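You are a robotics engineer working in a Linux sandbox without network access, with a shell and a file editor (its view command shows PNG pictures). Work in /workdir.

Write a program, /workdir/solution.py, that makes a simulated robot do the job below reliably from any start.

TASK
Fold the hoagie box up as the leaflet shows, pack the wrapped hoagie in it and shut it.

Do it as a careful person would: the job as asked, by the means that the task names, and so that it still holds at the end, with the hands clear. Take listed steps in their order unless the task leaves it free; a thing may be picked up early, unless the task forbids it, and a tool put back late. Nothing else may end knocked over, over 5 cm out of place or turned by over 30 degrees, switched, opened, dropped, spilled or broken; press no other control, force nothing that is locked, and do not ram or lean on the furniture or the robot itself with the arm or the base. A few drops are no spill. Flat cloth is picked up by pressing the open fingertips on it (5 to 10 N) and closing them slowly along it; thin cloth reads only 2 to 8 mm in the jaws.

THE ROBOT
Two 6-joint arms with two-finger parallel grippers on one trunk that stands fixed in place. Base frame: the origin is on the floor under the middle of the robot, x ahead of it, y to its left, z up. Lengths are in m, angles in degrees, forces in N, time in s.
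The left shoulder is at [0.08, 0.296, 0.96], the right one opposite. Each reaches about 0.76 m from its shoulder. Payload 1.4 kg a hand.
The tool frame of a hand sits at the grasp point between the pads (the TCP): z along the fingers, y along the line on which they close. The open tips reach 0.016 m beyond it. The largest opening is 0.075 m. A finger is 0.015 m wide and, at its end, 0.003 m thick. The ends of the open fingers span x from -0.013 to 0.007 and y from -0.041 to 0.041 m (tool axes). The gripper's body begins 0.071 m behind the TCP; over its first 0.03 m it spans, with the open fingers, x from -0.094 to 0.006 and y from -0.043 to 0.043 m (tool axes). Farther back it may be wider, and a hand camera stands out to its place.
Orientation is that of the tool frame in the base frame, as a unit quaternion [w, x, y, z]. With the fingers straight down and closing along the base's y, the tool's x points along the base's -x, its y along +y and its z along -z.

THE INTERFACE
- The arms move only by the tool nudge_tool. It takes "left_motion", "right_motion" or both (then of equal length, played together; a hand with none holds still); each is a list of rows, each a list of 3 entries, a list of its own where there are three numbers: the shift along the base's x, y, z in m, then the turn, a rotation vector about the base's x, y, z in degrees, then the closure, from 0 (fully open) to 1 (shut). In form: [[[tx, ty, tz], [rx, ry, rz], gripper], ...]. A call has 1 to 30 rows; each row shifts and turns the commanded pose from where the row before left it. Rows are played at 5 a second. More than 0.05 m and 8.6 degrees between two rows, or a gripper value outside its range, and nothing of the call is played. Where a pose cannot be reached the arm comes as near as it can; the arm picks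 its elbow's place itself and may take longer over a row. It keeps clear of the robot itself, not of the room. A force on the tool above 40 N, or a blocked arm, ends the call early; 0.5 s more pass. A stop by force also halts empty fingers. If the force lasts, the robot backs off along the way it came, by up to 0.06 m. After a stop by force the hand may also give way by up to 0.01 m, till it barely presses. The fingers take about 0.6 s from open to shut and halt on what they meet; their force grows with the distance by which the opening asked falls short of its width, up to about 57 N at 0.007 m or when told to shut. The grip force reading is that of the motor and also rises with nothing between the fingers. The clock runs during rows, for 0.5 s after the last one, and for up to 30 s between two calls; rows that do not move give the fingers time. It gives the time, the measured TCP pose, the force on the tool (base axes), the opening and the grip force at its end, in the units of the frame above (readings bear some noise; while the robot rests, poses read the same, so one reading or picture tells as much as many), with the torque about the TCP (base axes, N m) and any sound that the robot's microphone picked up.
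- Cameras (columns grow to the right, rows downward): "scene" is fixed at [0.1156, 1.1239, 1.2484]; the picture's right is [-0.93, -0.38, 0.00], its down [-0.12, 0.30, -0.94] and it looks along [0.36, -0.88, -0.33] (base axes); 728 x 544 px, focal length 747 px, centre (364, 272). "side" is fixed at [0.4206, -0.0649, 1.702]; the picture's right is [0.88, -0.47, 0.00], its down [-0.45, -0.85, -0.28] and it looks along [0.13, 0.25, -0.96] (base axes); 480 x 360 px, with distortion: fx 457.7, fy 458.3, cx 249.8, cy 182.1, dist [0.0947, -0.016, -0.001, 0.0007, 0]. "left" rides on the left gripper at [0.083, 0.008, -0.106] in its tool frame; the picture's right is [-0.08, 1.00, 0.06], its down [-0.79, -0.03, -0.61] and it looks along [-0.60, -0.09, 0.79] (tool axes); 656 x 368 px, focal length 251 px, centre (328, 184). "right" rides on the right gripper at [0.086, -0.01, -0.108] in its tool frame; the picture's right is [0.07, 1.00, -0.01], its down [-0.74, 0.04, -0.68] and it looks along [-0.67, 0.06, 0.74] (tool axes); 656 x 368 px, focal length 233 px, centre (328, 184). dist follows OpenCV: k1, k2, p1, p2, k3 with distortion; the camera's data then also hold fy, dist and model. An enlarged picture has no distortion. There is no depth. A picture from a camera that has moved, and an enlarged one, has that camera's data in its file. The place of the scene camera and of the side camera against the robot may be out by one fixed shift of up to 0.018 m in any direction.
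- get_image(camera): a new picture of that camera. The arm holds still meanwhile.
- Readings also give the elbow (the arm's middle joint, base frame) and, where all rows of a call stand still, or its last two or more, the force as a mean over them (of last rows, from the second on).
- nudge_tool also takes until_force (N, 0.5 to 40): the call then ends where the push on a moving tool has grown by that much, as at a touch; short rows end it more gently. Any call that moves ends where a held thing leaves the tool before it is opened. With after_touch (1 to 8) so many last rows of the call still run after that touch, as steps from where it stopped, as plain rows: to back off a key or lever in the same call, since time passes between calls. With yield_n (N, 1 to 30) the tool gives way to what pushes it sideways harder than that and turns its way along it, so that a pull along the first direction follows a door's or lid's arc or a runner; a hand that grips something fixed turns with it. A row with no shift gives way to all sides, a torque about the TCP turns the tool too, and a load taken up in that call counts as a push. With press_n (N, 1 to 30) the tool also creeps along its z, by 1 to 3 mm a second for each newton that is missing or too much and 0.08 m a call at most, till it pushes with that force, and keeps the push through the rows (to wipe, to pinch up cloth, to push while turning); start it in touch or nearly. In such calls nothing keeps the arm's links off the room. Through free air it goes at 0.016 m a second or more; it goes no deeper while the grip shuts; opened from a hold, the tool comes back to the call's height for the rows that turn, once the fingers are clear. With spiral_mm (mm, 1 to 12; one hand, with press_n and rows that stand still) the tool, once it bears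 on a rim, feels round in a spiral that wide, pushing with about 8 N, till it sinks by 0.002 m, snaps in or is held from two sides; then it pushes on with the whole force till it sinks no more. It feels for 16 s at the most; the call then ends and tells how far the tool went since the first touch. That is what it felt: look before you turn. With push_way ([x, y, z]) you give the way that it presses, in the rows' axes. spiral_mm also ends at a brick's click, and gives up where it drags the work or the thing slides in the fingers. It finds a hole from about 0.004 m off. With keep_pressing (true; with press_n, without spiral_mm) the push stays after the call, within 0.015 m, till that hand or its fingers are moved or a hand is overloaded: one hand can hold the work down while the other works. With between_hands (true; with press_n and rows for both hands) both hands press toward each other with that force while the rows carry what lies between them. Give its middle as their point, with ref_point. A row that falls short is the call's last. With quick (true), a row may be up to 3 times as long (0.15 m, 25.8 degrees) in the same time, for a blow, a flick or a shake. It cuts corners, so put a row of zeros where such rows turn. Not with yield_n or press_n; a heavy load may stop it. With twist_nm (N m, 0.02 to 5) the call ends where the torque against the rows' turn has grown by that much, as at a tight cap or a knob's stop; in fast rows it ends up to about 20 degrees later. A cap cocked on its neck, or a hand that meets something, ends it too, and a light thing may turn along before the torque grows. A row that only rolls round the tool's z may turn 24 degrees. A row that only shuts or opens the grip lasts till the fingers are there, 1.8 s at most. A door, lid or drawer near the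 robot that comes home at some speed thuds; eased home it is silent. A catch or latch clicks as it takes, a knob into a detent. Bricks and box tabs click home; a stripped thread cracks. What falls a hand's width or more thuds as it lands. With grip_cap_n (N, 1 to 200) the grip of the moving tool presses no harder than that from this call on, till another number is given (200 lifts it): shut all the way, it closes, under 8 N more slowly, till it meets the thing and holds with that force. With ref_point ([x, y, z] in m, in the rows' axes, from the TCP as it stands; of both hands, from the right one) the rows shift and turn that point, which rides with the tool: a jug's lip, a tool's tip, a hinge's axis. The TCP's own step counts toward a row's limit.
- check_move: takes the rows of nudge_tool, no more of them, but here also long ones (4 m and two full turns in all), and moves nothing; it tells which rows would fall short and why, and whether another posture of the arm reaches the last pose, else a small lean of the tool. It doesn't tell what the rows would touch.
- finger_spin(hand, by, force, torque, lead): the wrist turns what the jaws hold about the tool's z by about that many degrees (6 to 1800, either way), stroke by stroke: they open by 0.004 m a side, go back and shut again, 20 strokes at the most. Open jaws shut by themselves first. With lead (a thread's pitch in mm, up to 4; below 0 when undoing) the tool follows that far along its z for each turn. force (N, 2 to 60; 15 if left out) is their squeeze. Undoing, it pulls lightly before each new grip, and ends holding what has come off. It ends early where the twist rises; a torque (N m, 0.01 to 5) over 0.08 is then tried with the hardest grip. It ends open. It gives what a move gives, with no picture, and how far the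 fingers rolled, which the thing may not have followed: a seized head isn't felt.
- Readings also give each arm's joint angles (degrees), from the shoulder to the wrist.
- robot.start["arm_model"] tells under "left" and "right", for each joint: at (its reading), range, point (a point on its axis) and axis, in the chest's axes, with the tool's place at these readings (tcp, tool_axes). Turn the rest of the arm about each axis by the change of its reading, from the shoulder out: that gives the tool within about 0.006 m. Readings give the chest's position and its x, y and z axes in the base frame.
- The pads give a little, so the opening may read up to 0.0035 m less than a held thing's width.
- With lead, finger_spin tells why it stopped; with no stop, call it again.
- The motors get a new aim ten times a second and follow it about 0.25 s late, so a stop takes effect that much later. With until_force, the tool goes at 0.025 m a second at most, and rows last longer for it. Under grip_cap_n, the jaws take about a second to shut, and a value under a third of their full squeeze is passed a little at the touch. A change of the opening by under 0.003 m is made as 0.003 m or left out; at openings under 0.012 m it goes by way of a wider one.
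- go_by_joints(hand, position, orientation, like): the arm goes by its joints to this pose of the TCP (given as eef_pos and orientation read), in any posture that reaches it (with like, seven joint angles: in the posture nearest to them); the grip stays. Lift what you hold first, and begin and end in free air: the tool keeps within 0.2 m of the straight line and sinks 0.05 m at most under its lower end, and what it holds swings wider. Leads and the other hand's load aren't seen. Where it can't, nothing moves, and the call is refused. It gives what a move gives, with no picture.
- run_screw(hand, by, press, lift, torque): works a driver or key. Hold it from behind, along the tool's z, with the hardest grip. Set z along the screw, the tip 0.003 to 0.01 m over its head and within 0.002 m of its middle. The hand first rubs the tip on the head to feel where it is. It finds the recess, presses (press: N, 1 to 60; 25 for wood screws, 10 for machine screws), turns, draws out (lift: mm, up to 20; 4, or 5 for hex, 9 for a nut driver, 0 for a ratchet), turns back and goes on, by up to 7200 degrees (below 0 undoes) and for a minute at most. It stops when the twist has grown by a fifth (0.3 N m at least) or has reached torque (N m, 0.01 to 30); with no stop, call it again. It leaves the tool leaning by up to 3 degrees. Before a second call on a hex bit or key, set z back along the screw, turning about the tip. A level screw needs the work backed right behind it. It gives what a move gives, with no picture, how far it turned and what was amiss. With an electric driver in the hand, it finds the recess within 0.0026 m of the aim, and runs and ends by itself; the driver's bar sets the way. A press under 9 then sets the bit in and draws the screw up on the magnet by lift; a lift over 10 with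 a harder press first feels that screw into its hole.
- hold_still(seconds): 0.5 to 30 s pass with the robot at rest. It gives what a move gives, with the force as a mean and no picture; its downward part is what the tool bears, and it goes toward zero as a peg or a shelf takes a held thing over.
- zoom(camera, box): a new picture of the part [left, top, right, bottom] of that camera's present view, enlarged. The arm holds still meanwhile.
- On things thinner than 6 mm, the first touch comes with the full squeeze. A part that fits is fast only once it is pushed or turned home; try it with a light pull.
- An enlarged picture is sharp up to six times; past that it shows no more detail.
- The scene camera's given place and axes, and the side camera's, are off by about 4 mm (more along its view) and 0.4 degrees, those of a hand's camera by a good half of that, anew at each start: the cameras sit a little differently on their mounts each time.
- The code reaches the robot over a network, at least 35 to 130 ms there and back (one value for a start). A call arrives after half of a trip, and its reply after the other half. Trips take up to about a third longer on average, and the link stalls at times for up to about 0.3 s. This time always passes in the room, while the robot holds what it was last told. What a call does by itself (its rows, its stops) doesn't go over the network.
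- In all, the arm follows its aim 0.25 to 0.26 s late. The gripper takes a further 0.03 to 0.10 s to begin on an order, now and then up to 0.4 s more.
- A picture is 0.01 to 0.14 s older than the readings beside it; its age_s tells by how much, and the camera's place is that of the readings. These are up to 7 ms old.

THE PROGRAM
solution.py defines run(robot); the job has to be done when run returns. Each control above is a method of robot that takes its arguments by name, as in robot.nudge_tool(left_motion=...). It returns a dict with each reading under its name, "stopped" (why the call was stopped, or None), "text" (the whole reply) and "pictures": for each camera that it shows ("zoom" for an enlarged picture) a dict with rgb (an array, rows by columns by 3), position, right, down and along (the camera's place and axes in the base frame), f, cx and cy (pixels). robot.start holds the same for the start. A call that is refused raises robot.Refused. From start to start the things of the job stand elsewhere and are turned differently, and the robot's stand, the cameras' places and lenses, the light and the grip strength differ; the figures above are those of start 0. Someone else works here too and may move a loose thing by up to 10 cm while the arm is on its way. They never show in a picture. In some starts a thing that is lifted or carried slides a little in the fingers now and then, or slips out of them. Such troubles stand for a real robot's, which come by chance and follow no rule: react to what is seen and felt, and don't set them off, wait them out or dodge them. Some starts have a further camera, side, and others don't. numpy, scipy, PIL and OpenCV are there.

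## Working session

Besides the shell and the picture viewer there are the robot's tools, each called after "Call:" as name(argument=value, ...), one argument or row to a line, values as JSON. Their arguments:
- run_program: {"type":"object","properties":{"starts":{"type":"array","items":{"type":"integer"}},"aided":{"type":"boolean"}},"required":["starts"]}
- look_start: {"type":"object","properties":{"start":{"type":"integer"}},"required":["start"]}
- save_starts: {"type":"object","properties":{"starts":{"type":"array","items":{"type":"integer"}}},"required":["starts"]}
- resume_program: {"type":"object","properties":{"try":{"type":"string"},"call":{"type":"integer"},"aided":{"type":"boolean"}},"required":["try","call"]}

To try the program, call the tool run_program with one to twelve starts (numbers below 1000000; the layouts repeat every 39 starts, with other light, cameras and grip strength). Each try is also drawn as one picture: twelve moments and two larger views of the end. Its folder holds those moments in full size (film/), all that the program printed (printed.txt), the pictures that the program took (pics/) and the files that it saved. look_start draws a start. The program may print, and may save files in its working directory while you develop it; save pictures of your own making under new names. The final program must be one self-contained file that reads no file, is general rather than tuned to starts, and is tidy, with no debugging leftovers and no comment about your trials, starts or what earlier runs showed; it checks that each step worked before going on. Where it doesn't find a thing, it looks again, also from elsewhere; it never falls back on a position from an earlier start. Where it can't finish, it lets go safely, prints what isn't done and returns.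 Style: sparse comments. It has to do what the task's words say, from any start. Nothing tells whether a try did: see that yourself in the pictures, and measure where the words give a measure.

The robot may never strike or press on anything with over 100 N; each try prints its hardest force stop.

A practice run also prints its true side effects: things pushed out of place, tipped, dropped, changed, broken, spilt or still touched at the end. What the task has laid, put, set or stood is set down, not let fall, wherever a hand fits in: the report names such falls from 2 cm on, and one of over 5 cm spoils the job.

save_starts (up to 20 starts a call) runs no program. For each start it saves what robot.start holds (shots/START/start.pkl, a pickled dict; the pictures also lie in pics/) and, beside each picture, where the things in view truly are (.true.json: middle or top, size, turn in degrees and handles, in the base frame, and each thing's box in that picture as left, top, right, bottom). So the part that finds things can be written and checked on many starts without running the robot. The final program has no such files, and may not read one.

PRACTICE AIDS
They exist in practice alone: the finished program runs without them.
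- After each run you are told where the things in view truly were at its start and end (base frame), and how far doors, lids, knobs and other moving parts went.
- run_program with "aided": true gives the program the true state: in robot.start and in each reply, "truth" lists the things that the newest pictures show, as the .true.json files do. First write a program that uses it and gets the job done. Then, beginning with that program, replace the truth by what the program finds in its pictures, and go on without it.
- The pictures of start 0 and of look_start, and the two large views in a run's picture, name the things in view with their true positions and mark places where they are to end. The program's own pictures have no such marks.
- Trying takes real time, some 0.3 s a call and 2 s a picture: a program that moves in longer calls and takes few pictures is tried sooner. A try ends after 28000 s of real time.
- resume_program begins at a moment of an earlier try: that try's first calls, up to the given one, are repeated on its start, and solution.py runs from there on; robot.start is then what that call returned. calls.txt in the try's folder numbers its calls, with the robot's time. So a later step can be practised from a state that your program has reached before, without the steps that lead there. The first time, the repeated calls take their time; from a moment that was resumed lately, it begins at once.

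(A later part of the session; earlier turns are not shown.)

```bash
cd /workdir && sed -n 1,360p src/e_job.py
```

```text
# ---------------------------------------------------------------- finding the things

SURVEY = [Pose(p, hand(*lean)) for p, lean in (
    ((-50, 115, 110), (-20, -20, 0)), ((-40, 130, 80), (-40, -20, -90)), ((40, 150, 110), (0, -50, -90)),
    ((0, 160, 95), (-10, -58, 0)), ((0, 150, 110), (-30, -45, 60)), ((-30, 230, 90), (8, -20, 85)),
    ((-20, 130, 85), (-30, 0, 0)), ((-50, 120, 90), (0, -20, -90)), ((-65, 165, 140), (0, -12, -50)))]


def find_blank(rig):
    for attempt in range(4):
        found = [(view, *sweep(view, rig.mean[:N_BOX], 210, 54)) for view in map(rig.view, ('left', 'scene'))]
        start = np.r_[max(found, key=lambda f: f[2])[1], rig.mean[N_BOX:]]
        for view, state, _ in found:
            start[ERRORS[view.name]][6:9] = start[:3] - state[:3]
        if np.linalg.norm(found[0][1] - found[1][1]) < 80:
            mean, cov, agreement = fit([f[0] for f in found], rig.mean, rig.cov, start)
            if (agreement[:, 0] > .45 * agreement[:, 1] + 2).all():
                rig.mean, rig.cov, rig.table = mean, cov, mean[2]
                return
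        spot = 400, np.clip(start[1], 0, 150) - 20 * attempt, 0
        rig.move({s: [rig.over(s, spot, shifted(WATCH, (0, 0, 20 * attempt + 30)))] for s in HAND})
    raise Failed('the flat box was not found')


def find_edge(rig):
    edge = table_edge(rig.views, rig.mean[:N_BOX])
    if edge and (not rig.edge or abs(edge[0] - rig.edge[0]) < 8 and abs(edge[1] - rig.edge[1]) < 2):
        rig.edge = edge


def survey(rig):
    """Find the blank and the table's edge, and learn the arms' errors by viewing the blank in many postures."""
    find_blank(rig)
    spot = np.clip(rig['x'], 390, 430), np.clip(rig['y'], 0, 130), 0
    for pose in SURVEY:
        rig.move({s: [rig.over(s, spot, pose)] for s in HAND})
        rig.look({'x': (None, .3), 'y': (None, .3), 'yaw': (None, .1)})
    for nearer in (30, 60, 90):
        find_edge(rig)
        if rig.edge:
            return
        rig.move({s: [rig.over(s, spot, shifted(WATCH, (-nearer, 0, 40)))] for s in HAND})
        rig.look()
    raise Failed('the edge of the table was not found')


def edge_x(rig, y):
    return rig.edge[0] - y * np.tan(np.radians(rig.edge[1]))


def work_spot(rig):
    return max(400, edge_x(rig, 10) + 70), 10, 0


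# ---------------------------------------------------------------- the hoagie

def see_hoagie(rig, about=(600, -130), loose=False):
    views = [rig.view(name, vec(*about[:2], rig.table), 250) for name in ('right', 'scene')]
    found = find_hoagie(views, rig.mean[:N_BOX], rig.table + 22.5, loose)
    if found:
        (x, y, z), yaw = found
        radial = np.degrees(np.arctan2(y + 300, x - 60))
        return vec(x, y, radial + (yaw - radial + 90) % 180 - 90)


def seek_hoagie(rig):
    for x, y in ((480, -190), (430, -300), (480, -100), (330, -250)):
        rig.go(-1, rig.over(-1, (x, y, 10), Pose((0, 0, 170), hand(-20, 0, 0), 75)))
        spot = see_hoagie(rig, (x + 120, y + 60))
        if spot is not None:
            return spot
    raise Failed('the hoagie was not found')


def hoagie_grasp(rig, spot):
    """The reachable grasp nearest to the middle of the hoagie, in the hoagie's axes."""
    ways = product((0, 20, 40, 55, 70), (22, 28, 35, 40), (0, 6, -6, 12, -12, 17, -17), (0, 10, -10))
    for along, lean, roll, spin in sorted(ways, key=lambda w: np.abs(w) @ (1, 1, 5, 4)):
        pose = Pose(vec(-along, 0, max(9, 3 + .65 * abs(roll))), Rz(spin) @ Rx(roll) @ hand(-lean, 0, 0), 75)
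        origin, axes, mirror = rig.frame(-1, spot)
        R = axes @ pose.R @ mirror
        if np.allclose(reachable(-1, origin + axes @ pose.p, R), R):
            return pose
    raise Failed('the hoagie is out of reach')


def take_hoagie(rig, spot):
    for _ in range(6):
        grasp = hoagie_grasp(rig, spot)
        rig.go(-1, rig.over(-1, spot, shifted(grasp, (0, 0, 75))), grip_cap_n=200)
        seen = see_hoagie(rig, spot)
        if seen is None or np.linalg.norm(seen - spot) > 12:
            spot = seek_hoagie(rig) if seen is None else seen
            continue
        spot, grasp = seen, hoagie_grasp(rig, seen)
        rig.reach(-1, rig.over(-1, spot, shifted(grasp, (0, 0, 45))), step=20)
        rig.reach(-1, rig.over(-1, spot, grasp), rounds=2, limit=10)
        rig.grip(-1, 0, grip_cap_n=6)
        rig.wait(1)
        if 35 < rig.opening(-1) < 64:
            return gaping(grasp, 0)
        rig.grip(-1, 75)
    raise Failed('the hoagie could not be grasped')


def leave_hoagie(rig, gap=72):
    here = rig.at(-1)
    rig.go(-1, gaping(here, gap), grip_cap_n=200)
    rig.go(-1, gaping(shifted(here, (0, 0, 80)), gap))


def park_hoagie(rig, spot):
    """Slide the hoagie over the table to where it is out of the way and easy to reach."""
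    grasp = take_hoagie(rig, spot)
    goal = vec(work_spot(rig)[0] + 220, np.clip(spot[1], -230, -190), 10)
    rig.reach(-1, rig.over(-1, goal, shifted(grasp, (0, 0, 3))), step=15, rounds=2)
    leave_hoagie(rig)
    seen = see_hoagie(rig, goal)
    return seek_hoagie(rig) if seen is None else seen


def clear_the_way(rig):
    spot = seek_hoagie(rig)
    for _ in range(4):
        corners = np.array(list(product((-88, 88), (-25, 25), (0,)))) @ Rz(spot[2]).T + spot
        if corners[:, 0].min() > work_spot(rig)[0] + 112 and corners[:, 1].max() < -115:
            rig.go(-1, rig.over(-1, (430, -170, 0), Pose((0, 0, 140), hand(-10, 0, -30))))
            return
        spot = park_hoagie(rig, spot)
    raise Failed('the hoagie could not be moved out of the way')


# ---------------------------------------------------------------- getting hold of the flat blank

def drag(rig, goal):
    """Slide the blank with one fingertip of each hand."""
    tips = {}
    for s in HAND:
        origin, axes, _ = rig.frame(s)
        for p in (vec(0, 140, 3), vec(83, 135, 3), vec(170, 130, 3)):
            x, y, _ = origin + axes @ p
            tips[s] = Pose(p, Rz(-s * rig['yaw']) @ hand(0, -8, -70))
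            if x > edge_x(rig, y) + 25:
                break
    start = rig.mean[[0, 1, 5]]
    rig.move({s: [shifted(tip, (0, 0, 60))] for s, tip in tips.items()})
    rig.look()
    if np.linalg.norm(rig.mean[[0, 1, 5]] - start) > 15:
        return
    rig.steer({s: [shifted(tip, (0, 0, 9))] for s, tip in tips.items()}, 20, 2)
    rig.steer({s: [pushing(tip, 0, 0, -4)] for s, tip in tips.items()}, 6, 1)
    ways = {}
    for s, tip in tips.items():
        here = rig.at(s)
        path = [rig.over(s, spot, here).p for spot in np.linspace(rig.mean[[0, 1, 5]], goal, 4)]
        ways[s] = [Pose(b, tip.R, 0, 2 * unit(b - a) - 4 * UP) for a, b in zip(path, path[1:])]
    rig.steer(ways)
    rig.move({s: [shifted(rig.at(s), (0, 0, up)) for up in (5, 60)] for s in HAND})
    rig.look(moved_to(goal))


def moved_to(spot, spread=10):
    return {'x': (spot[0], spread), 'y': (spot[1], spread), 'yaw': (spot[2], spread / 2.5)}


def slide_to_edge(rig):
    for attempt in range(7):
        goal = vec(edge_x(rig, 60) + 61, 60, rig.edge[1])
        if (abs(rig.mean[[0, 1, 5]] - goal) < vec(4, 25, 2.5) * (1 + attempt / 8)).all():
            return
        drag(rig, goal)
        find_edge(rig)
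    raise Failed('the blank could not be slid to the edge of the table')


def wing_grip(spin, bend):
    c, s = cs(bend)
    return Pose(vec(176, 104.8 + 26 * c, 1.5 + 26 * s), Rx(bend) @ Rz(spin) @ hand(0, -90, 0))


def back_turned(pose, angle):
    return turned(pose, (52.5, 0, 1.5), Ry(-angle))


def take_blank(rig):
    """Press the overhanging front wall down, so that the lid rises, and pinch the lid's left wing."""
    rig.look()
    for _ in range(3):
        slide_to_edge(rig)
        spin = np.interp(rig['x'], (250, 450), (6, 24))
        lever = np.interp(rig['x'], (225, 275), (22, 38))
        press = Pose(vec(edge_x(rig, rig['y']) - rig['x'] - lever, 30, 3), hand(np.interp(rig['x'], (225, 340), (47, 10)), 0, -90))
        jaws = [Pose(vec(176, 130, z) + k * Rz(spin)[:, 1], wing_grip(spin, 32).R, 52) for k, z in ((80, 40), (60, 8), (0, -3))]
        rig.move({1: [turned(pose, (-61, 0, 0), Ry(-14)) for pose in jaws[:2]], -1: [shifted(press, (100, 0, 70)), shifted(press, (25, 0, 18))]})
        rig.reach(-1, shifted(press, (10, 0, 6)), rounds=2)
        rig.flat = False
        for slope in (.22, .32, .42):
            rig.reach(-1, pushing(shifted(press, (0, 0, -slope * lever)), 0, 0, -60 / lever), step=5)
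            rig.look({'pitch': (-13, 6), 'roll': (0, 1)}, resting=press.p[0] + lever)
            if rig['pitch'] < -10:
                break
        if rig['pitch'] < -9:
            rig.reach(1, *(rig.on(1, 'lid', pose) for pose in jaws[1:]), step=15, rounds=2)
            if not rig.pinch(1):
                rig.go(1, *(rig.on(1, 'lid', pose) for pose in jaws[::-1]))
        rig.go(-1, shifted(press, (20, 0, 15)), shifted(press, (100, 0, 70)))
        if rig.opening(1) < 5:
            return
        rig.look()
    raise Failed('the blank could not be picked up')


# ---------------------------------------------------------------- the back and front walls

BASE_HOLD = Pose(vec(-36, 15, 4), hand(-46, -20, -95))


def lid_push(angle, moment=0, r=92, v=98, spin=22, gap=None):
    """A fingertip behind the lid, while lid and back wall are in line at this angle."""
    c, s = cs(angle)
    gap = np.interp(angle, (130, 178), (6, 1)) if gap is None else gap
    R = Rz(spin * np.interp(angle, (20, 90, 120), (1, .2, 0))) @ hand(0, -np.interp(angle, (45, 90, 150), (60, 55, 48)), 0)
    return Pose(vec(52.5 + r * c + gap * s, v, 1.5 + r * s - gap * c), R, 0, vec(-s, 0, c) * moment / r)


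def hard_push(angle, moment=0):
    c, s = cs(angle)
    gap = np.interp(angle, (110, 170), (7, 2))
    R = Rz(np.interp(angle, (70, 110), (-10, 5))) @ hand(0, -np.interp(angle, (90, 150), (55, 35)), 0)
    return Pose(vec(52.5 + 68 * c + gap * s, 75, 1.5 + 68 * s - gap * c), R, 0, vec(-s, 0, c) * moment / 68)


def start_back_wall(rig):
    """Carry the blank onto the table by its wing, hold the base down and bend the back crease a first time."""
    grip = wing_grip(np.interp(rig['x'], (250, 450), (6, 24)), 50)
    spot = max(420, edge_x(rig, 60) + 70), 60, 0
    rig.go(1, back_turned(grip, 22))
    rig.reach(1, rig.over(1, spot, back_turned(grip, 22)), rig.over(1, spot, back_turned(grip, 14)), step=20)
    rig.go(-1, rig.over(-1, spot, shifted(BASE_HOLD, (0, 0, 70))))
    rig.look({**moved_to(spot), 'pitch': (-2, 3), 'roll': (1, 2), ('wing', 1): (50, 6)}, resting=-113)
    rig.reach(-1, shifted(BASE_HOLD, (0, 0, 16)), step=20)
    rig.reach(-1, BASE_HOLD, pushing(BASE_HOLD, 0, 0, -16), step=8, rounds=1)
    here = rig.at(1)
    rig.go(1, *(pushing(back_turned(here, a), *Ry(-14 - a) @ (0, 0, 2.4)) for a in (10, 22, 34, 45)), step=15)
    rig.wait(2)
    rig.go(1, back_turned(here, 25), back_turned(here, 6), step=15)
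    rig.grip(1, 38)
    rig.go(1, backed(rig.at(1), 55))
    rig.look({'back': (21, 6), ('wing', 1): (30, 8)})


def fold_back_wall(rig):
    """Card springs back by almost half, so the wall is folded nearly flat to make it stay upright."""
    for _ in range(5):
        now = rig['back']
        if now > 88:
            break
        if now < 55:
            rig.go(1, lid_push(now + 20, v=200), lid_push(max(now - 10, 9), r=80, v=180))
            rig.reach(1, lid_push(max(now - 10, 8)), rounds=2, step=20)
            rig.go(1, *(lid_push(a, 300) for a in np.linspace(now, 133, 9)), step=20)
            rig.go(1, *(lid_push(a, 4.7 * max(a - 72, 0)) for a in np.linspace(120, 60, 5)), hard_push(55), step=20)
            rig.look({'back': (71, 10), ('wing', 1): (None, 8)})
            continue
        rig.go(1, hard_push(now - 14))
        rig.go(1, *(hard_push(a, 300 * (a - now) / (137 - now)) for a in np.linspace(now + 3, 135, 5)), step=12)
        for angle, moment in ((142, 600), (148, 900), (152, 1200), (154, 1500), (156, 1800), (158, 2100)):
            rig.go(1, hard_push(angle, moment), step=8)
            if rig.at(1).p[2] < 30:
                break
        rig.wait(8)
        rig.go(1, hard_push(145, 400), *(hard_push(a, 5 * max(a - 92, 0)) for a in (130, 110, 90, 68)), step=10)
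        rig.look({'back': (94, 8), 'lid': (-13, 8), ('back ear', 1): (-38, 15), ('back ear', -1): (-38, 15)})
    else:
        raise Failed('the back wall does not stay up')
    rig.go(1, Pose((90, 185, 75), hand(-8, -55, 0)), Pose((0, 230, 130), hand(-8, -40, 0)))
    here = rig.at(-1)
    rig.go(-1, shifted(here, (0, 0, 2)), shifted(here, (0, 0, 60)))


def front_grip(rig, s, pitch, changes=()):
    pose = rig.on(s, 'front', Pose(vec(-88.5, 45, 1.5), DOWN), changes)
    return pose._replace(R=hand(pitch - 90, -20, -90))


def holding(rig, s, push=22, front=88, roll=0, pitch=0):
    """The hand that pinches the front wall, with the wall at this angle and the other end of the box raised."""
    pose = rig.on(s, 'front', rig.hold, {**LEVEL, 'front': front})
    pose = turned(turned(pose, (52.5, 0, 0), Ry(pitch)), (0, 180, 0), Rx(-roll))
    return pushing(pose, 0, 0, -push)


def take_front(rig, s):
    """Pinch the front wall. While it lies flat, the left hand first rocks the box back by its lid to raise it."""
    for _ in range(4):
        tipped = rig['front'] + rig['pitch'] < 14
        if tipped:
            tip = rig.on(1, 'tuck', Pose(vec(224, 75, 1.5), DOWN)).p
            slope = np.degrees(np.arctan2(tip[2], tip[0] - 52.5))
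            rig.move({1: [Pose((0, 220, 160), hand(-8, -45, 0)), lid_push(slope + 15, 0, 185, 190, 34, -7), lid_push(slope + 15, 0, 172, 75, 34, -7)],
                      s: [gaping(backed(front_grip(rig, s, 50, {'pitch': 18, 'z': 16}), 85), 66)]})
            for by in (15, 33), (39,), (45,):
                rig.go(1, *(lid_push(slope - a, 0, 172, 75, 34, -7) for a in by))
                rig.look({**moved_to(rig.mean[[0, 1, 5]] + (8, 0, 0)), 'pitch': (1.5 * by[-1] - 33, 7), 'back': (82, 6)}, resting=54)
                if rig['pitch'] > 11:
                    break
        slope = rig['front'] + rig['pitch']
        grip = gaping(front_grip(rig, s, max(slope, 50)), 66 if slope < 35 else 36)
        rig.go(s, backed(grip, 60))
        rig.reach(s, grip, step=15, rounds=2)
        held = rig.pinch(s)
        if tipped:
            rig.go(1, lid_push(96, 0, 200, 130, 34, -7), Pose((-20, 210, 150), hand(0, -25, 0)), WATCH)
        if held:
            break
        rig.go(s, grip, backed(grip, 70))
        rig.watch(s)
        rig.look({'front': (None, 10)})
    else:
        raise Failed('the front wall could not be pinched')
    if slope < 80:
        stages = ((12, 60, 3), (4, 72, 3)) * int(slope < 35) + ((0, 85, 5), (0, 92, 10))
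        rig.go(s, *(pushing(front_grip(rig, s, a, {'roll': 0, 'pitch': p, 'z': .9 * p, 'front': a - p}), 0, 0, -n)
                    for p, a, n in stages), step=12)
    rig.look({'front': (87, 5), 'back': (None, 6)})
    (R, t), here = rig.panel(s, 'front'), rig.at(s)
    rig.hold = Pose((here.p - t) @ R, R.T @ here.R)
    spot = work_spot(rig)
    if (abs(rig.mean[[0, 1, 5]] - spot) > (15, 20, 5)).any():
        lifted = shifted(holding(rig, s, 0), (0, 0, 3))
        rig.go(s, lifted)
        rig.reach(s, rig.over(s, spot, lifted), step=15)
        rig.go(s, rig.over(s, spot, holding(rig, s)), step=10)
        rig.look({**moved_to(spot), 'front': (88, 4)})
    else:
        rig.go(s, holding(rig, s), step=10)
        rig.look({'front': (88, 4)})


def leave_front(rig, s, rest):
    rig.go(s, *(holding(rig, s, n, a) for n, a in ((3, 88), (2, 44 + rest / 2), (0, rest))), step=15)
    rig.grip(s, 34)
    rig.go(s, backed(rig.at(s), 60))
    rig.watch(s)
    rig.look({'front': (rest, 6)})


def change_hands(rig, s, rest):
    leave_front(rig, -s, rest)
    take_front(rig, s)


# ---------------------------------------------------------------- the ears and the side walls

def fold_ear(rig, s, name):
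    w = 1 if name == 'back ear' else -1
    first, then = (hand(-25, -45, 60), hand(-42, -45, 60)) if w > 0 else [hand(8, -20, 90)] * 2
```

```bash
cd /workdir && sed -n 360,700p src/e_job.py; cat dev/harness.py
```

```text
    def at(inward, out, R, push=(0, 0), z=32):
        return Pose(vec(w * (52.5 + 30 * cs(rig[name[:-4]])[0] - inward), 112.4 + out, z), R, 0, (-w * push[0], push[1], 0))

    for attempt in range(4):
        if rig[name, s] > 70:
            return
        if w > 0:
            rig.go(s, Pose((-20, 210, 110), hand(-10, -40, 50)), at(30, 95, first, z=70), at(-42, 85, first), at(-48, 32, first))
        else:
            rig.go(s, at(-22, 60, first, z=90), at(-22, 34, first))
        rig.reach(s, at(0, 28, first, (1.8, 0)), at(19, 20, then, (1.3, -1.2)))
        rig.trim[s] /= 2
        rig.reach(s, at(24, 0, then, (0, -3)))
        rig.reach(s, at(22, -21 - 3 * attempt, then, (-1, -2.5), z=23 - 8 * w))
        rig.wait(3)
        rig.go(s, at(28, 0, then, (0, -1)), at(28, 22, then), backed(at(28, 25, then), 70), step=15)
        rig.watch(s)
        rig.look({(name, s): (80, 12)})
    if rig[name, s] < 62:
        raise Failed(f'the {HAND[s]} {name} does not stay in')


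def flatten_wing(rig, s):
    """The wing by which the blank was carried would stand in the way of the side wall."""
    def grip(bend, gap=0):
        pose = turned(Pose(vec(172.5, 132.8, 1.5), Ry(90) @ hand(0, -45, 90), gap), (0, 104.8, 1.5), Rx(bend))
        return rig.on(s, 'lid', pose)

    for attempt in range(3):
        bend = rig['wing', s]
        if bend < 8:
            return
        rig.go(s, Pose((-10, 185, 135), hand(-15, -35, 90)), backed(grip(bend, 52), 50))
        rig.reach(s, grip(bend, 52), step=20, rounds=2)
        if rig.pinch(s):
            rig.go(s, grip(5), grip(-14 - 6 * attempt))
            rig.wait(2)
            rig.go(s, grip(-4))
        rig.grip(s, 52)
        rig.go(s, backed(rig.at(s), 50), Pose((-20, 195, 140), hand(-10, -30, 60)))
        rig.watch(s)
        rig.look({('wing', s): (0, 12), 'lid': (None, 5)})


def spoke(angle):
    return vec(0, *cs(angle))


def side_grip(angle, gap=0, moment=0):
    R = Rx(angle - 90) @ hand(np.interp(angle, (20, 70), (0, -30)), 0, 0)
    return Pose(vec(-20, 115.7, 1.5) + 106 * spoke(angle), R, gap, spoke(angle + 90) * moment / 106)


def side_push(outer, inner=0, moment=150):
    """One jaw behind the inner wall. As that rolls over, the jaws open so that the other stays behind the outer wall."""
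    tip = (vec(-15, 115.7, 1.5) + 61.1 * spoke(outer) + 6.7 * spoke(outer + min(inner, 90))
           + 40 * spoke(outer + inner) - 4 * spoke(outer + inner + 90))
    R = hand(np.interp(outer, (20, 60), (0, -32)), -np.interp(outer + inner, (30, 90, 180, 270), (58, 42, 18, 0)), 0)
    gap = np.clip((np.interp(inner, (110, 150), (128, 120)) - tip[1]) / R[1, 1], 0, 75) if inner else 0
    return Pose(tip + R[:, 1] * gap / 2, R, gap, spoke(outer + inner + 90) * moment / (40 if inner else 108))


def start_side_wall(rig, s):
    """Raise this end of the box, pinch the side wall's end and bend it, so that it stays off the table."""
    R = Rz(12) @ Rx(36 - 90) @ DOWN
    end = Pose(vec(-20, 220, 1.5), DOWN)
    for roll in (7, 10, 13):
        rig.move({s: [Pose((-20, 250, 100), R, 52)] * (roll == 7) + [Pose((-30, 285, 45), R, 52)], -s: [holding(rig, -s, -1, 88, roll, 4)]})
        rig.look({'roll': (s * (roll - 2), 3), 'pitch': (3, 3), 'z': (2.5 * roll, 8)})
        tip = rig.on(s, ('inner', s), end).p
        if tip[2] > 28:
            break
    rig.reach(s, Pose(vec(tip[0], tip[1] + 8, max(tip[2] - 4, 28)), R, 52), Pose(tip + (0, 0, 3), R, 52), step=15, rounds=2)
    if rig.pinch(s):
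        rig.move({s: [side_grip(30, 0, 150)], -s: [holding(rig, -s, 3)]}, step=8)
        rig.go(-s, holding(rig, -s), step=10)
        rig.go(s, side_grip(50, 0, 150), side_grip(75, 0, 150), step=15)
        rig.wait(2)
        rig.go(s, side_grip(45))
        rig.grip(s, 45)
        rig.go(s, backed(side_grip(45, 45), 45))
        rig.look({('outer', s): (33, 10), ('top', s): (3, 6), ('inner', s): (3, 6)})
    else:
        rig.move({s: [Pose((-30, 285, 55), R, 52)], -s: [holding(rig, -s, 0, 88, roll), holding(rig, -s)]}, step=12)
        rig.look()


def right_back_wall(rig, s):
    """Where the back wall leans out, its ear stands too high for the side wall to roll over."""
    behind = rig['back'] + .6 * rig['lid'] - 12
    way = [lid_push(95, 0, 140, 200), lid_push(behind, 0, 140, 195), lid_push(behind, 0, 140, 98)]
    rig.go(s, *way)
    rig.reach(s, lid_push(90, 150, 140), rounds=2)
    rig.go(s, lid_push(70, 0, 140), lid_push(70, 0, 140, 195), way[0], WATCH)
    rig.look({'back': (87, 5), 'lid': (None, 5)})


def side_cradle(outer, lean):
    """Open jaws around a side wall that is already curled, the lower one behind the outer wall."""
    R = hand(np.interp(outer, (20, 60), (0, -32)), -lean, 0)
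    return Pose(vec(-15, 115.7, 1.5) + 50 * spoke(outer) - 5 * spoke(outer + 90) - 37 * R[:, 1], R, 74, 2.5 * spoke(outer + 90))


def roll_side_wall(rig, s):
    """Sweep the outer wall up and roll the inner wall over the ears."""
    start = max(rig['outer', s] - 16, 10)
    if rig['top', s] + rig['inner', s] < 50:
        under = side_push(min(start, 30), 0, 0)
        rig.go(s, shifted(under, (0, 45, 90)), shifted(under, (0, 45, 10)), under)
        rig.go(s, *(side_push(a) for a in (35, 50, 65, 80, 90)), step=15)
        rig.go(s, *(side_push(90, a) for a in (20, 45, 70, 90, 110, 130, 155)), step=12)
    else:
        under = gaping(side_cradle(start + 6, 64), 74)
        rig.go(s, shifted(under, (0, 50, 60)), shifted(under, (0, 40, 10)), under)
        rig.go(s, side_cradle(start / 2 + 50, 64), side_cradle(92, 58), side_cradle(92, 35), *(side_push(90, a) for a in (110, 130, 155)), step=12)


def side_shape(s, *angles):
    return {(name, s): (a, 3) for name, a in zip(('outer', 'top', 'inner', 'front ear', 'back ear'), angles)}


def lock_side_wall(rig, s):
    """Squeeze and stroke the rolled wall until its tabs catch in their slots, then press them home from above."""
    rig.heard = ''
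    jaws = Pose(vec(-12, 112, 28), hand(-27, 0, 0), 10)
    low = shifted(jaws, (0, 0, -14))
    for _ in range(4):
        rig.go(s, jaws)
        rig.reach(s, pushing(low, 0, 0, -6), step=5, rounds=2)
        rig.go(s, gaping(low, 6.5))
        rig.go(s, low, jaws, step=5)
        rig.reach(s, pushing(low, 0, 0, -6), step=5, rounds=2)
        top = Pose(vec(-15, rig.at(s).p[1] - 2, 65), jaws.R, 3.5)
        rig.go(s, gaping(low, 14), gaping(shifted(jaws, (0, 8, -6)), 40), step=5)
        rig.look(side_shape(s, 90, 76, 104, 90, 90), side_shape(s, 68, 65, 100, 85, 85))
        if 'click' in rig.heard or rig['outer', s] > 84:
            break
    rig.go(s, gaping(shifted(top, (0, 8, 18)), 40))
    for across, push in ((0, 12), (-3, 16), (3, 20)):
        if 'click' not in rig.heard and rig['outer', s] > 84:
            rig.reach(s, shifted(top, (0, across, 9)))
            rig.reach(s, shifted(top, (0, across, 0)), pushing(shifted(top, (0, across, 0)), 0, 0, -push), step=6, rounds=1)
            rig.go(s, shifted(top, (0, across, 20)))
    rig.watch(s)
    rig.look(side_shape(s, 90, 80, 100, 90, 90), side_shape(s, 48, 46, 61, 84, 84))
    return 'click' in rig.heard and rig['outer', s] > 80


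def fold_side_wall(rig, s):
    for _ in range(6):
        if rig['outer', s] < 18:
            start_side_wall(rig, s)
            continue
        if rig['back'] < 87:
            right_back_wall(rig, s)
        roll_side_wall(rig, s)
        if lock_side_wall(rig, s):
            return
    raise Failed(f'the {HAND[s]} side wall did not click home')


def fold_back_ear(rig, s):
    """The holding hand leans over to the lid meanwhile: if the back wall tipped forward, the ear would jam."""
    flatten_wing(rig, s)
    front = 106
    for _ in range(4):
        rig.go(-s, holding(rig, -s, front=front), step=10)
        rig.look({'front': (front + 2, 4), 'back': (None, 5)})
        if rig['back'] < 89:
            break
        front += np.clip((rig['back'] - 86) / 2, 2, 5)
    fold_ear(rig, s, 'back ear')
    rig.go(-s, holding(rig, -s), step=10)
    rig.look({'front': (88, 4), 'back': (90, 4)})


# ---------------------------------------------------------------- packing

def pack(rig):
    spot = seek_hoagie(rig)
    for _ in range(5):
        if hoagie_grasp(rig, spot).p[0] < -21:
            spot = park_hoagie(rig, spot)
            continue
        grasp = take_hoagie(rig, spot)

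        def carried(u, v, z, yaw=90):
            return shifted(turned(grasp, (0, 0, 0), Rz(-yaw)), (u, v, z))

        rig.reach(-1, shifted(rig.at(-1), (0, 0, 14)), step=8)
        rig.reach(-1, carried(110, 250, 14, 45), carried(-3, 235, 14), step=20, rounds=2)
        rig.reach(-1, carried(-3, 225, 76), step=20, rounds=2)
        rig.reach(-1, carried(-3, 0, 76), step=20)
        rig.reach(-1, carried(0, 0, 40))
        rig.reach(-1, carried(2, 0, 3), rounds=2)
        leave_hoagie(rig, 66)
        rig.watch(-1)
        rig.look()
        return
    raise Failed('the hoagie could not be put in the box')


# ---------------------------------------------------------------- the lid

def lid_turned(pose, angle):
    return turned(pose, (52.5, 0, 62.6), Ry(-angle))


def wing_pinch(bend, gap=0):
    pose = Pose(vec(52.5, 130.8, 118.6), hand(0, -52, -90), gap)
    return lid_turned(turned(pose, (52.5, 104.8, 0), Rz(bend)), -5)


def wing_jaws(v, before, gap, push=(0, 0)):
    """Jaws from the side around lid and wing, the front one so far before the lid."""
    return Pose(vec(57.5 - before + gap / 2, v, 112), hand(3, -55, -90), gap, (-push[0], -push[1], 0))


def fold_wing(rig, s, other):
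    """Bend the wing, then squeeze it flat on the lid, while the other hand holds the lid at this pose."""
    rig.go(s, *(pushing(wing_pinch(a), 0, 0, -2) for a in (30, 60, 90, 110, 125)), step=12)
    rig.wait(3)
    rig.go(s, wing_pinch(100), wing_pinch(75))
    rig.grip(s, 30)
    rig.go(s, backed(wing_pinch(75, 30), 45), Pose((10, 165, 135), wing_pinch(45).R, 30), wing_jaws(160, 32, 60))
    rig.look({('wing', s): (70, 10), 'lid': (-5, 4), 'z': (0, 2), 'pitch': (0, 2)})
    rig.go(s, wing_jaws(128, 32, 60))
    rig.move({s: [wing_jaws(108, 32, 60, (.5, 4)), wing_jaws(86, 28, 60, (-1, 3))], -s: [pushing(other, 0, -2.5, -1)]}, 10)
    rig.move({s: [wing_jaws(82, 20, 36, (0, 2))], -s: [pushing(other, 0, -1.5, -1)]}, 5)
    rig.move({s: [wing_jaws(82, 8, 10)], -s: [other]}, 5)


def fold_wings(rig):
    rig.move({s: [Pose((20, 230, 150), hand(-10, -40, -70), 60), backed(wing_pinch(0, 60), 50)] for s in HAND})
    rig.steer({s: [wing_pinch(0, 60)] for s in HAND}, 20, 2)
    if not all([rig.pinch(s) for s in HAND]):
        raise Failed('the wings could not be pinched')
    fold_wing(rig, 1, wing_pinch(0))
    rig.mean[IX['wing', 1]] = 167
    fold_wing(rig, -1, wing_jaws(82, 8, 10))
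    rig.wait(4)
    rig.move({s: [wing_jaws(82, 28, 50)] for s in HAND})
    rig.move({s: [wing_jaws(125, 28, 50), wing_jaws(170, 28, 50)] for s in HAND}, 15)
    rig.watch(1, -1)
    rig.look({('wing', 1): (97, 10), ('wing', -1): (97, 10), 'lid': (-10, 5)})


def tuck_pinch(lid, tuck, gap=0, along=32, v=20):
    pose = Pose(vec(52.5, v, 164.1 + along), hand(0, -55, -90), gap)
    return lid_turned(turned(pose, (52.5, 0, 164.1), Ry(-tuck)), lid)


def fold_tuck(rig):
    for _ in range(3):
        if rig['tuck'] > 38:
            return
        grip = tuck_pinch(rig['lid'] + 1.45 * (rig['back'] - 90), rig['tuck'], 52)
        rig.go(-1, Pose((40, 190, 230), hand(0, -55, -90), 52), backed(grip, 70))
        rig.reach(-1, grip, step=20, rounds=2)
        if rig.pinch(-1):
            rig.go(-1, *(pushing(tuck_pinch(-3, a), 1, 0, -4) for a in (35, 60, 82)), step=12)
            rig.wait(3)
            rig.go(-1, tuck_pinch(-5, 45))
        rig.grip(-1, 30)
        rig.go(-1, backed(rig.at(-1), 60))
        rig.look({'tuck': (46, 12), 'lid': (None, 5)})
    if rig['tuck'] < 30:
        raise Failed('the tuck flap does not stay folded')


def lid_press(angle, moment=0, gap=4, v=0):
    c, s = cs(angle)
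    return Pose(vec(52.5 - 74 * s + gap * c, v, 62.6 + 74 * c + .6 * gap * s), hand(0, -30, -90), 0, vec(-c, 0, -s) * moment / 74)


def tuck_press(lid, tuck, moment=0, lid_moment=0, gap=4, along=40):
    """A fingertip on the tuck flap that gives these moments about the flap's crease and about the lid's."""
    c, s = cs(lid + tuck)
    normal, push = vec(-c, 0, -s), moment / along
    drag = (push * (along + 101.5 * cs(tuck)[0]) - lid_moment) / (101.5 * cs(tuck)[1])
    R = hand(np.interp(lid + tuck, (60, 160), (-18, -45)), -22, -90)
    return Pose(tuck_pinch(lid, tuck, 0, along, 0).p - gap * normal, R, 0, normal * push + vec(s, 0, -c) * drag)


def shut(rig):
    """The right hand draws the lid over by the tuck flap and steers that in; the left presses the lid home."""
    lid, tuck = rig['lid'] + 1.4 * (rig['back'] - 90), rig['tuck']
    near = tuck_press(lid, tuck, gap=15)
    rig.go(-1, shifted(near, (-15, 20, 25)), near)
    rig.reach(-1, tuck_press(lid, tuck), tuck_press(10, tuck + 3, 60, 200), tuck_press(24, tuck + 8, 100, 300), rounds=2)
    rig.reach(-1, tuck_press(27, 72, 220, 300), rounds=2)
    rig.reach(-1, tuck_press(29, 108, 300, 300), rounds=2)
    rig.look({'lid': (31, 6), 'tuck': (112, 8)})
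    rig.go(1, lid_press(30, 0, 30, 150), lid_press(30, 0, 30), lid_press(30))
    rig.trim[-1] *= 0
    for lid, tuck in ((34, 118), (44, 118), (54, 118), (66, 112)):
        rig.steer({1: [lid_press(lid, 300)], -1: [tuck_press(lid, tuck, 230, 50)]}, 6, 2, 15)
    rig.look({'lid': (66, 5), 'tuck': (107, 6)})
    rig.move({1: [lid_press(74, 400)], -1: [tuck_press(67, 100, gap=25, along=25)]}, 8)
    rig.go(-1, shifted(rig.at(-1), (-10, 110, 30)))
    rig.watch(-1)
    rig.go(1, lid_press(82, 500), lid_press(90, 800), step=6)
    rig.wait(12)
    rig.go(1, lid_press(90), lid_press(90, 0, 100, 120))
    rig.watch(1)
    rig.look({'lid': (90, 5), 'tuck': (89, 3)})


STEPS = [('finding the box', survey),
         ('moving the hoagie aside', clear_the_way),
         ('picking up the blank', take_blank),
         ('bending the back wall', start_back_wall),
         ('folding the back wall', fold_back_wall),
         ('folding the front wall', take_front, -1),
         ('folding the left back ear', fold_back_ear, 1),
         ('changing hands', change_hands, 1, 68),
         ('folding the right back ear', fold_back_ear, -1),
         ('folding the right front ear', fold_ear, -1, 'front ear'),
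         ('changing hands', change_hands, -1, 68),
         ('folding the left front ear', fold_ear, 1, 'front ear'),
         ('folding the left side wall', fold_side_wall, 1),
         ('changing hands', change_hands, 1, 88),
         ('folding the right side wall', fold_side_wall, -1),
         ('letting go of the box', leave_front, 1, 88),
         ('packing the hoagie', pack),
         ('folding the wings', fold_wings),
         ('folding the tuck flap', fold_tuck),
         ('shutting the lid', shut)]


# ======== development harness
import pickle, traceback, sys, base64, zlib, time
from scipy.optimize import least_squares
np.set_printoptions(formatter={'float_kind': lambda x: '%.0f' % x}, linewidth=220)
LOG = open('log.txt', 'w')
def log(*a): print(*a, file=LOG, flush=True)
TN = {'front': ('front wall', 'F', (-52.5, 0), (-82.9, 0)), 'back': ('back wall', 'B', (52.5, 0), (83.1, 0)), 'lid': ('lid', 'L', (113.6, 0), (164.5, 0)), 'tuck': ('tuck flap', 'T', (215.1, 0), (242.3, 0))}
for s_, h_ in HAND.items():
    for k_, n_, c_, a_, b_ in (('front ear', 'front ear', 'fe', (-83.9, 112.4), (-81.6, 135.5)), ('back ear', 'back ear', 'be', (83.9, 112.4), (81.6, 135.5)), ('wing', 'lid wing', 'w', (162.5, 104.8), (164.3, 127)),
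                               ('outer', 'outer wall', 'o', (0, 115.7), (0, 146.4)), ('top', 'wall top', 't', (0, 176.8), (0, 180.3)), ('inner', 'inner wall', 'i', (0, 183.5), (0, 213.6))):
        TN[k_, s_] = (h_ + ' ' + n_, h_[0] + c_, (a_[0], a_[1] * s_), (b_[0], b_[1] * s_))
SHORT = ['x', 'y', 'z', 'roll', 'pit', 'yaw'] + [TN[k][1] for k in KEYS[6:]]
D = {'truth': {}, 'gauge': None, 'last': np.zeros(N_BOX), 'looks': [], 'cp': {}, 'calls': 0, 'step': 0}

class Spy:
    def __init__(s, robot): s.r = robot; s.start = robot.start; s.Refused = robot.Refused
    def __getattr__(s, k):
        def f(**a):
            r = getattr(s.r, k)(**a)
            if r.get('pictures'): D['truth'].update({t['name'].replace('hoagie box ', ''): t for t in r.get('truth', [])})
            if r.get('stopped'): log('    STOP', where(), r['stopped'][:75])
            for q in r:
                if 'out of reach' in q: log('    SHORT', where(), q[:5], r[q][-80:])
            if r.get('heard'): log('    HEARD', where(), r['heard'])
            if k == 'nudge_tool': D.setdefault('trace', []).append((D['step'], where(), {q: v for q, v in r.items() if q not in ('text', 'pictures')}, D['rig'].mean.copy(), D['rig'].table))
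            return r
        return f

def where():
    st = [f for f in traceback.extract_stack() if JOB0 < f.lineno < JOB1]
    return f'{st[-1].name}:{st[-1].lineno - JOB0}' if st else ''

def true_state(T, guess):
    x = guess.copy(); K = [k for k in TN if TN[k][0] in T]
    if not K: return None
    for k in K: x[IX[k]] = T[TN[k][0]]['now']
    idx = np.array([list(PANELS).index(k) for k in K for _ in (0, 1)]); P = np.array([(*TN[k][j], 1.5) for k in K for j in (2, 3)])
    Q = np.array([T[TN[k][0]][j] for k in K for j in ('pivot', 'centre')]) * 1000
    free = list(range(6)) + [IX[k] for k in TN if k not in K]
    def res(p):
        y = x.copy(); y[free] = p
        return np.r_[(place(panel_frames(y), idx, P) - Q).ravel(), (p - x[free]) * .01]
    x[free] = least_squares(res, x[free]).x
    return x

def gauged(t):
    a, b = D['gauge']; t = t.copy(); t[:3] = b[:3] + Rz(b[5] - a[5]) @ (t[:3] - a[:3]); t[5] += b[5] - a[5]
    return t

def pack_view(v):
    return {**{k: a for k, a in vars(v).items() if k in ('name', 'f', 'centre', 'side', 'carrier', 'mount', 'spheres', 'radii')},
            'jpg': cv2.imencode('.jpg', v.rgb[..., ::-1], [cv2.IMWRITE_JPEG_QUALITY, 96, cv2.IMWRITE_JPEG_SAMPLING_FACTOR, cv2.IMWRITE_JPEG_SAMPLING_FACTOR_444])[1]}

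def dump(rec):
    with open('looks.pkl', 'ab') as f: pickle.dump(rec, f)

_settle, _hoagie = Rig.settle, find_hoagie
def settle(self, priors, *a):
    mean, cov = priors[0]
    rec = dict(kind='box', step=D['step'], where=where(), t=self.reading['t'], mean=mean.copy(), cov=cov.copy(), before=self.mean.copy(), flat=self.flat, table=self.table, views=[pack_view(v) for v in self.views], priors=priors)
    t0 = time.process_time(); err = None
    try: out = _settle(self, priors, *a)
    except Failed as e: out, err = None, e
    t0 = time.process_time() - t0
    x = self.mean[:N_BOX].copy(); o = ''; guess = x.copy(); wide = [k for k in TN if cov[IX[k], IX[k]] > 40]
    for k in wide:
        if D['truth'] and TN[k][0] not in D['truth']: self.view('scene', place(panel_frames(x), [list(PANELS).index(k)], np.array([(*TN[k][2], 1.5)]))[0], 50)
    unknown = [k for k in TN if TN[k][0] not in D['truth']]; rec['unknown'] = [IX[k] for k in unknown]
    for k in unknown: guess[IX[k]] = mean[IX[k]]
    t = true_state(D['truth'], guess); D['truth'] = {}
    if t is not None:
        if self.flat and (D['gauge'] is None or np.linalg.norm((gauged(t) - x)[:3]) < 10): D['gauge'] = t, x
        t = gauged(t); e = x - t
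        o = ' ERR ' + ' '.join(f'{n}{v:+.0f}' for n, v, lim in zip(SHORT, e, [2.5, 2.5, 2.5, 1.5, 2, 1.5] + [4] * 4 + [7] * 12) if abs(v) > lim)
        o = (o if len(o) > 5 else '') + ''.join(f' {TN[k][1]}?' for k in unknown if k in wide)
        if USE_TRUTH and not self.flat: self.mean[:N_BOX] = t; o = o if SHOW_ERR else ''
    rec.update(truth=t, est=x); dump(rec); D['n'] = D.get('n', -1) + 1
    y = (x if t is None else t).copy(); y[2] -= self.table; ch = abs(y - D['last']) > 2.5; D['last'][ch] = y[ch]
    if ch.any() or o: log(f"  #{D['n']} {self.reading['t']:.0f}s {where()}", ' '.join(f'{n}={v:.0f}' for n, v, c in zip(SHORT, y, ch) if c) + o)
    if t is not None and y[2] < -40: raise Failed('fell')
    if err and not USE_TRUTH: raise err
    return True if USE_TRUTH and not self.flat else out
Rig.settle = settle

def find_hoagie(views, box, z, *a):
    f = _hoagie(views, box, z, *a); h = D['truth'].get('wrapped hoagie'); D['truth'] = {}; t = None
    if h and D['gauge']: t = gauged(np.r_[np.array(h['centre']) * 1000, 0, 0, h['yaw']])
    dump(dict(kind='hoagie', step=D['step'], where=where(), box=box.copy(), z=z, extra=a, mean=D['rig'].mean.copy(), views=[pack_view(v) for v in views], truth=t, est=f)); D['n'] = D.get('n', -1) + 1
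    log(f"  #{D['n']} hoagie", None if f is None else np.r_[f[0][:2], f[1]], '' if t is None else f"tilt {h['tilt']} true {t}" if f is None else f"err {np.r_[f[0] - t[:3], (f[1] - t[5] + 90) % 180 - 90]}")
    return f

def run(robot):
    spy = Spy(robot); first = 0
    if RESUME:
        first, state, D['gauge'] = pickle.loads(zlib.decompress(base64.b64decode(RESUME)))
        rig = Rig.__new__(Rig); vars(rig).update(state, robot=spy, reading=robot.start, views=[]); rig.hold = rig.hold and Pose(*rig.hold)
    else: rig = Rig(spy)
    D['rig'] = rig; result = 'ALL DONE'
    try:
        for i, (name, step, *args) in enumerate(STEPS):
            if i < first: continue
            state = {k: v for k, v in vars(rig).items() if k not in ('robot', 'views', 'reading')}; state['hold'] = rig.hold and tuple(rig.hold); state['scene'] = dict(rig.scene, rgb=np.zeros(np.shape(rig.scene['rgb']), np.uint8))
            D['cp'][i] = rig.reading['t'], base64.b64encode(zlib.compress(pickle.dumps((i, state, D['gauge'])))); D['step'] = i
            if i > LAST: result = 'stopped as asked'; break
            log(f'[{i}] {name}'); step(rig, *args)
    except Failed as e: result = f'FAILED [{i}] {e}'
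    except Exception: result = f'CRASH [{i}] ' + traceback.format_exc()[-600:]
    log(result, f"{rig.reading['t']:.0f}s"); pickle.dump(D['cp'], open('cp.pkl', 'wb')); pickle.dump(D.get('trace'), open('trace.pkl', 'wb'))
```

```bash
cd /workdir && ls runs | tail -8; cat runs/079_start21/log.txt | tail -40; cat dev/tr.py
```

```text
075_start10
076_start10
077_start10
078_start10
079_start21
079_start35
079_start38
079_start8
  #33 240s fold_back_ear:528 F=106
  #34 260s fold_ear:378 B=81 rbe=80 rbe?
  #35 263s fold_back_ear:534 F=88 rbe=84
[9] folding the right front ear
  #36 283s fold_ear:378 rfe=83
[10] changing hands
  #37 291s leave_front:347 F=63
  #38 299s take_front:327 F=90
[11] folding the left front ear
  #40 322s fold_ear:378 lfe=83
[12] folding the left side wall
  #41 325s start_side_wall:429 y=-1 z=19 roll=5 pit=9 F=83 ro=5
  #42 340s start_side_wall:442 z=-0 roll=0 pit=-0 F=89 lo=40 li=4 ro=1 ERR lt+9
  #43 349s right_back_wall:455 B=93 lw=4 lo=36
  #44 371s lock_side_wall:495 y=1 lfe=90 lbe=90 lo=90 lt=78 li=102 ERR lo-19 lt-9
    HEARD lock_side_wall:502 click, click
  #45 379s lock_side_wall:505 lt=80 li=99
[13] changing hands
[14] folding the right side wall
  #49 399s start_side_wall:429 x=398 z=22 roll=-7 pit=3
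  #50 415s start_side_wall:442 x=394 z=-0 roll=-0 pit=-0 ro=37 ri=4
    STOP lock_side_wall:488 stopped in row 2 (right hand): the held thing left the tool; the commanded 
    HEARD lock_side_wall:489 click, click
  #51 437s lock_side_wall:495 rfe=90 rbe=90 ro=90 rt=80 ri=99
[15] letting go of the box
[16] packing the hoagie
  #54 hoagie [614 -183 10] err [-4 -2 -0 1]
  #55 hoagie [614 -185 10] err [-3 -4 -0 1]
  #56 482s pack:558 B=89
[17] folding the wings
  #57 503s fold_wing:586 L=-5 lw=69
  #58 523s fold_wing:586 yaw=4 lw=163 rw=71
  #59 540s fold_wings:605 L=-12 lw=96 rw=97
[18] folding the tuck flap
  #60 558s fold_tuck:626 x=391 L=-7 T=44
[19] shutting the lid
  #61 567s shut:653 x=401 B=91 L=40 T=96
  #62 582s shut:658 x=424 y=5 yaw=8 L=78 T=66 ERR x-4 y-8 F-8 L-9 T+36
  #63 609s shut:666 y=19 L=53 T=44 ERR L+34 T+43
ALL DONE 609s
"""tr.py RUN t0 t1 [l|r|lr]: fingertips in box axes after each call"""
import sys; A=sys.argv[1:]; sys.argv=sys.argv[:1]; sys.path.insert(0,'/workdir/dev')
from lk import *
T=pickle.load(open(f"/workdir/runs/{A[0].replace('_','_start')}/trace.pkl",'rb')); keys=A[4].split(',') if len(A)>4 else []
for step,w,r,mean,table in T:
    if float(A[1])<=r['t']<=float(A[2]):
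        g=Rig.__new__(Rig); g.mean,g.table,g.reading,g.gap=mean,table,r,{1:0,-1:0}; tr={t['name'].replace('hoagie box ',''):t for t in r.get('truth',[])}
        print(f"{r['t']:.0f} {w.split(':')[-1]}",*[f"{g.at(s).p} g{g.opening(s):.0f}" for s in HAND if HAND[s][0] in A[3]],*[f"{v[1]}={tr[v[0]]['now']:.0f}" for v in TN.values() if v[1] in keys and v[0] in tr])
```

```bash
cd /workdir && python dev/tr.py 079_21 556 612 lr B,L,T; echo; ls runs/078_start10 runs/079_start21; tail -12 runs/078_start10/log.txt
```

```text
556 624 [-23 204 124] g0 [42 21 185] g30 B=90 L=-7 T=44
558 625 [-23 204 124] g0 [22 70 212] g30 L=-7 T=44
560 649 [-25 202 124] g0 [53 2 204] g0 B=90 L=-7 T=44
563 650 [-25 202 124] g0 [-24 1 166] g0 B=91 L=24 T=54
564 650 [-25 202 124] g0 [-27 1 167] g0 B=91 L=24 T=54
565 651 [-25 202 124] g0 [-33 1 149] g0 B=91 L=30 T=70
567 652 [-25 202 124] g0 [-29 4 124] g0 B=91 L=35 T=107
567 652 [-25 202 124] g0 [-29 3 119] g0 B=91 L=40 T=96
572 654 [14 3 121] g0 [-40 3 119] g0 B=91 L=40 T=96
574 657 [4 5 118] g0 [-33 5 102] g0 B=91 L=49 T=104
576 657 [6 4 121] g0 [-30 6 105] g0 B=91 L=48 T=103
576 657 [5 3 117] g0 [-31 6 100] g0 B=91 L=52 T=100
577 657 [4 3 116] g0 [-32 6 98] g0 B=91 L=52 T=99
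578 657 [-4 3 103] g0 [-32 -5 93] g0 B=91 L=66 T=77
579 657 [-8 2 102] g0 [-34 -5 90] g0 B=91 L=68 T=72
581 657 [-18 3 90] g0 [-37 -4 74] g0 B=91 L=77 T=67
582 657 [-18 3 90] g0 [-37 -4 74] g0 B=91 L=78 T=66
583 659 [-41 8 76] g0 [-68 -1 83] g0 B=91 L=85 T=52
585 660 [-41 8 76] g0 [-74 110 114] g0 B=91 L=85 T=52
588 661 [-41 8 76] g0 [-25 201 130] g0 B=91 L=85 T=52
591 662 [-42 8 70] g0 [-25 201 130] g0 B=91 L=87 T=38
606 664 [-24 121 117] g0 [-25 201 130] g0 L=58 T=44
609 665 [-28 201 125] g0 [-25 201 130] g0 T=44

runs/078_start10:
calls.txt
cp.pkl
film
film.png
log.txt
looks.pkl
pics
printed.txt
solution.py
trace.pkl

runs/079_start21:
calls.txt
cp.pkl
film
film.png
log.txt
looks.pkl
pics
printed.txt
solution.py
trace.pkl
  #7 524s pack:558 B=89 L=-14
[17] folding the wings
  #8 546s fold_wing:586 L=-5 lw=70 ERR rt-7
  #9 567s fold_wing:586 lw=162 rw=71 ERR rw-13
  #10 585s fold_wings:605 L=-12 lw=95 rw=95
[18] folding the tuck flap
  #11 604s fold_tuck:626 L=-9 T=44 ERR ro+7
[19] shutting the lid
  #12 614s shut:653 B=91 L=34 T=107 ERR lo+9
  #13 629s shut:658 L=65 T=114
  #14 657s shut:666 x=388 y=7 L=91 T=89 ERR L-8
ALL DONE 657s
```

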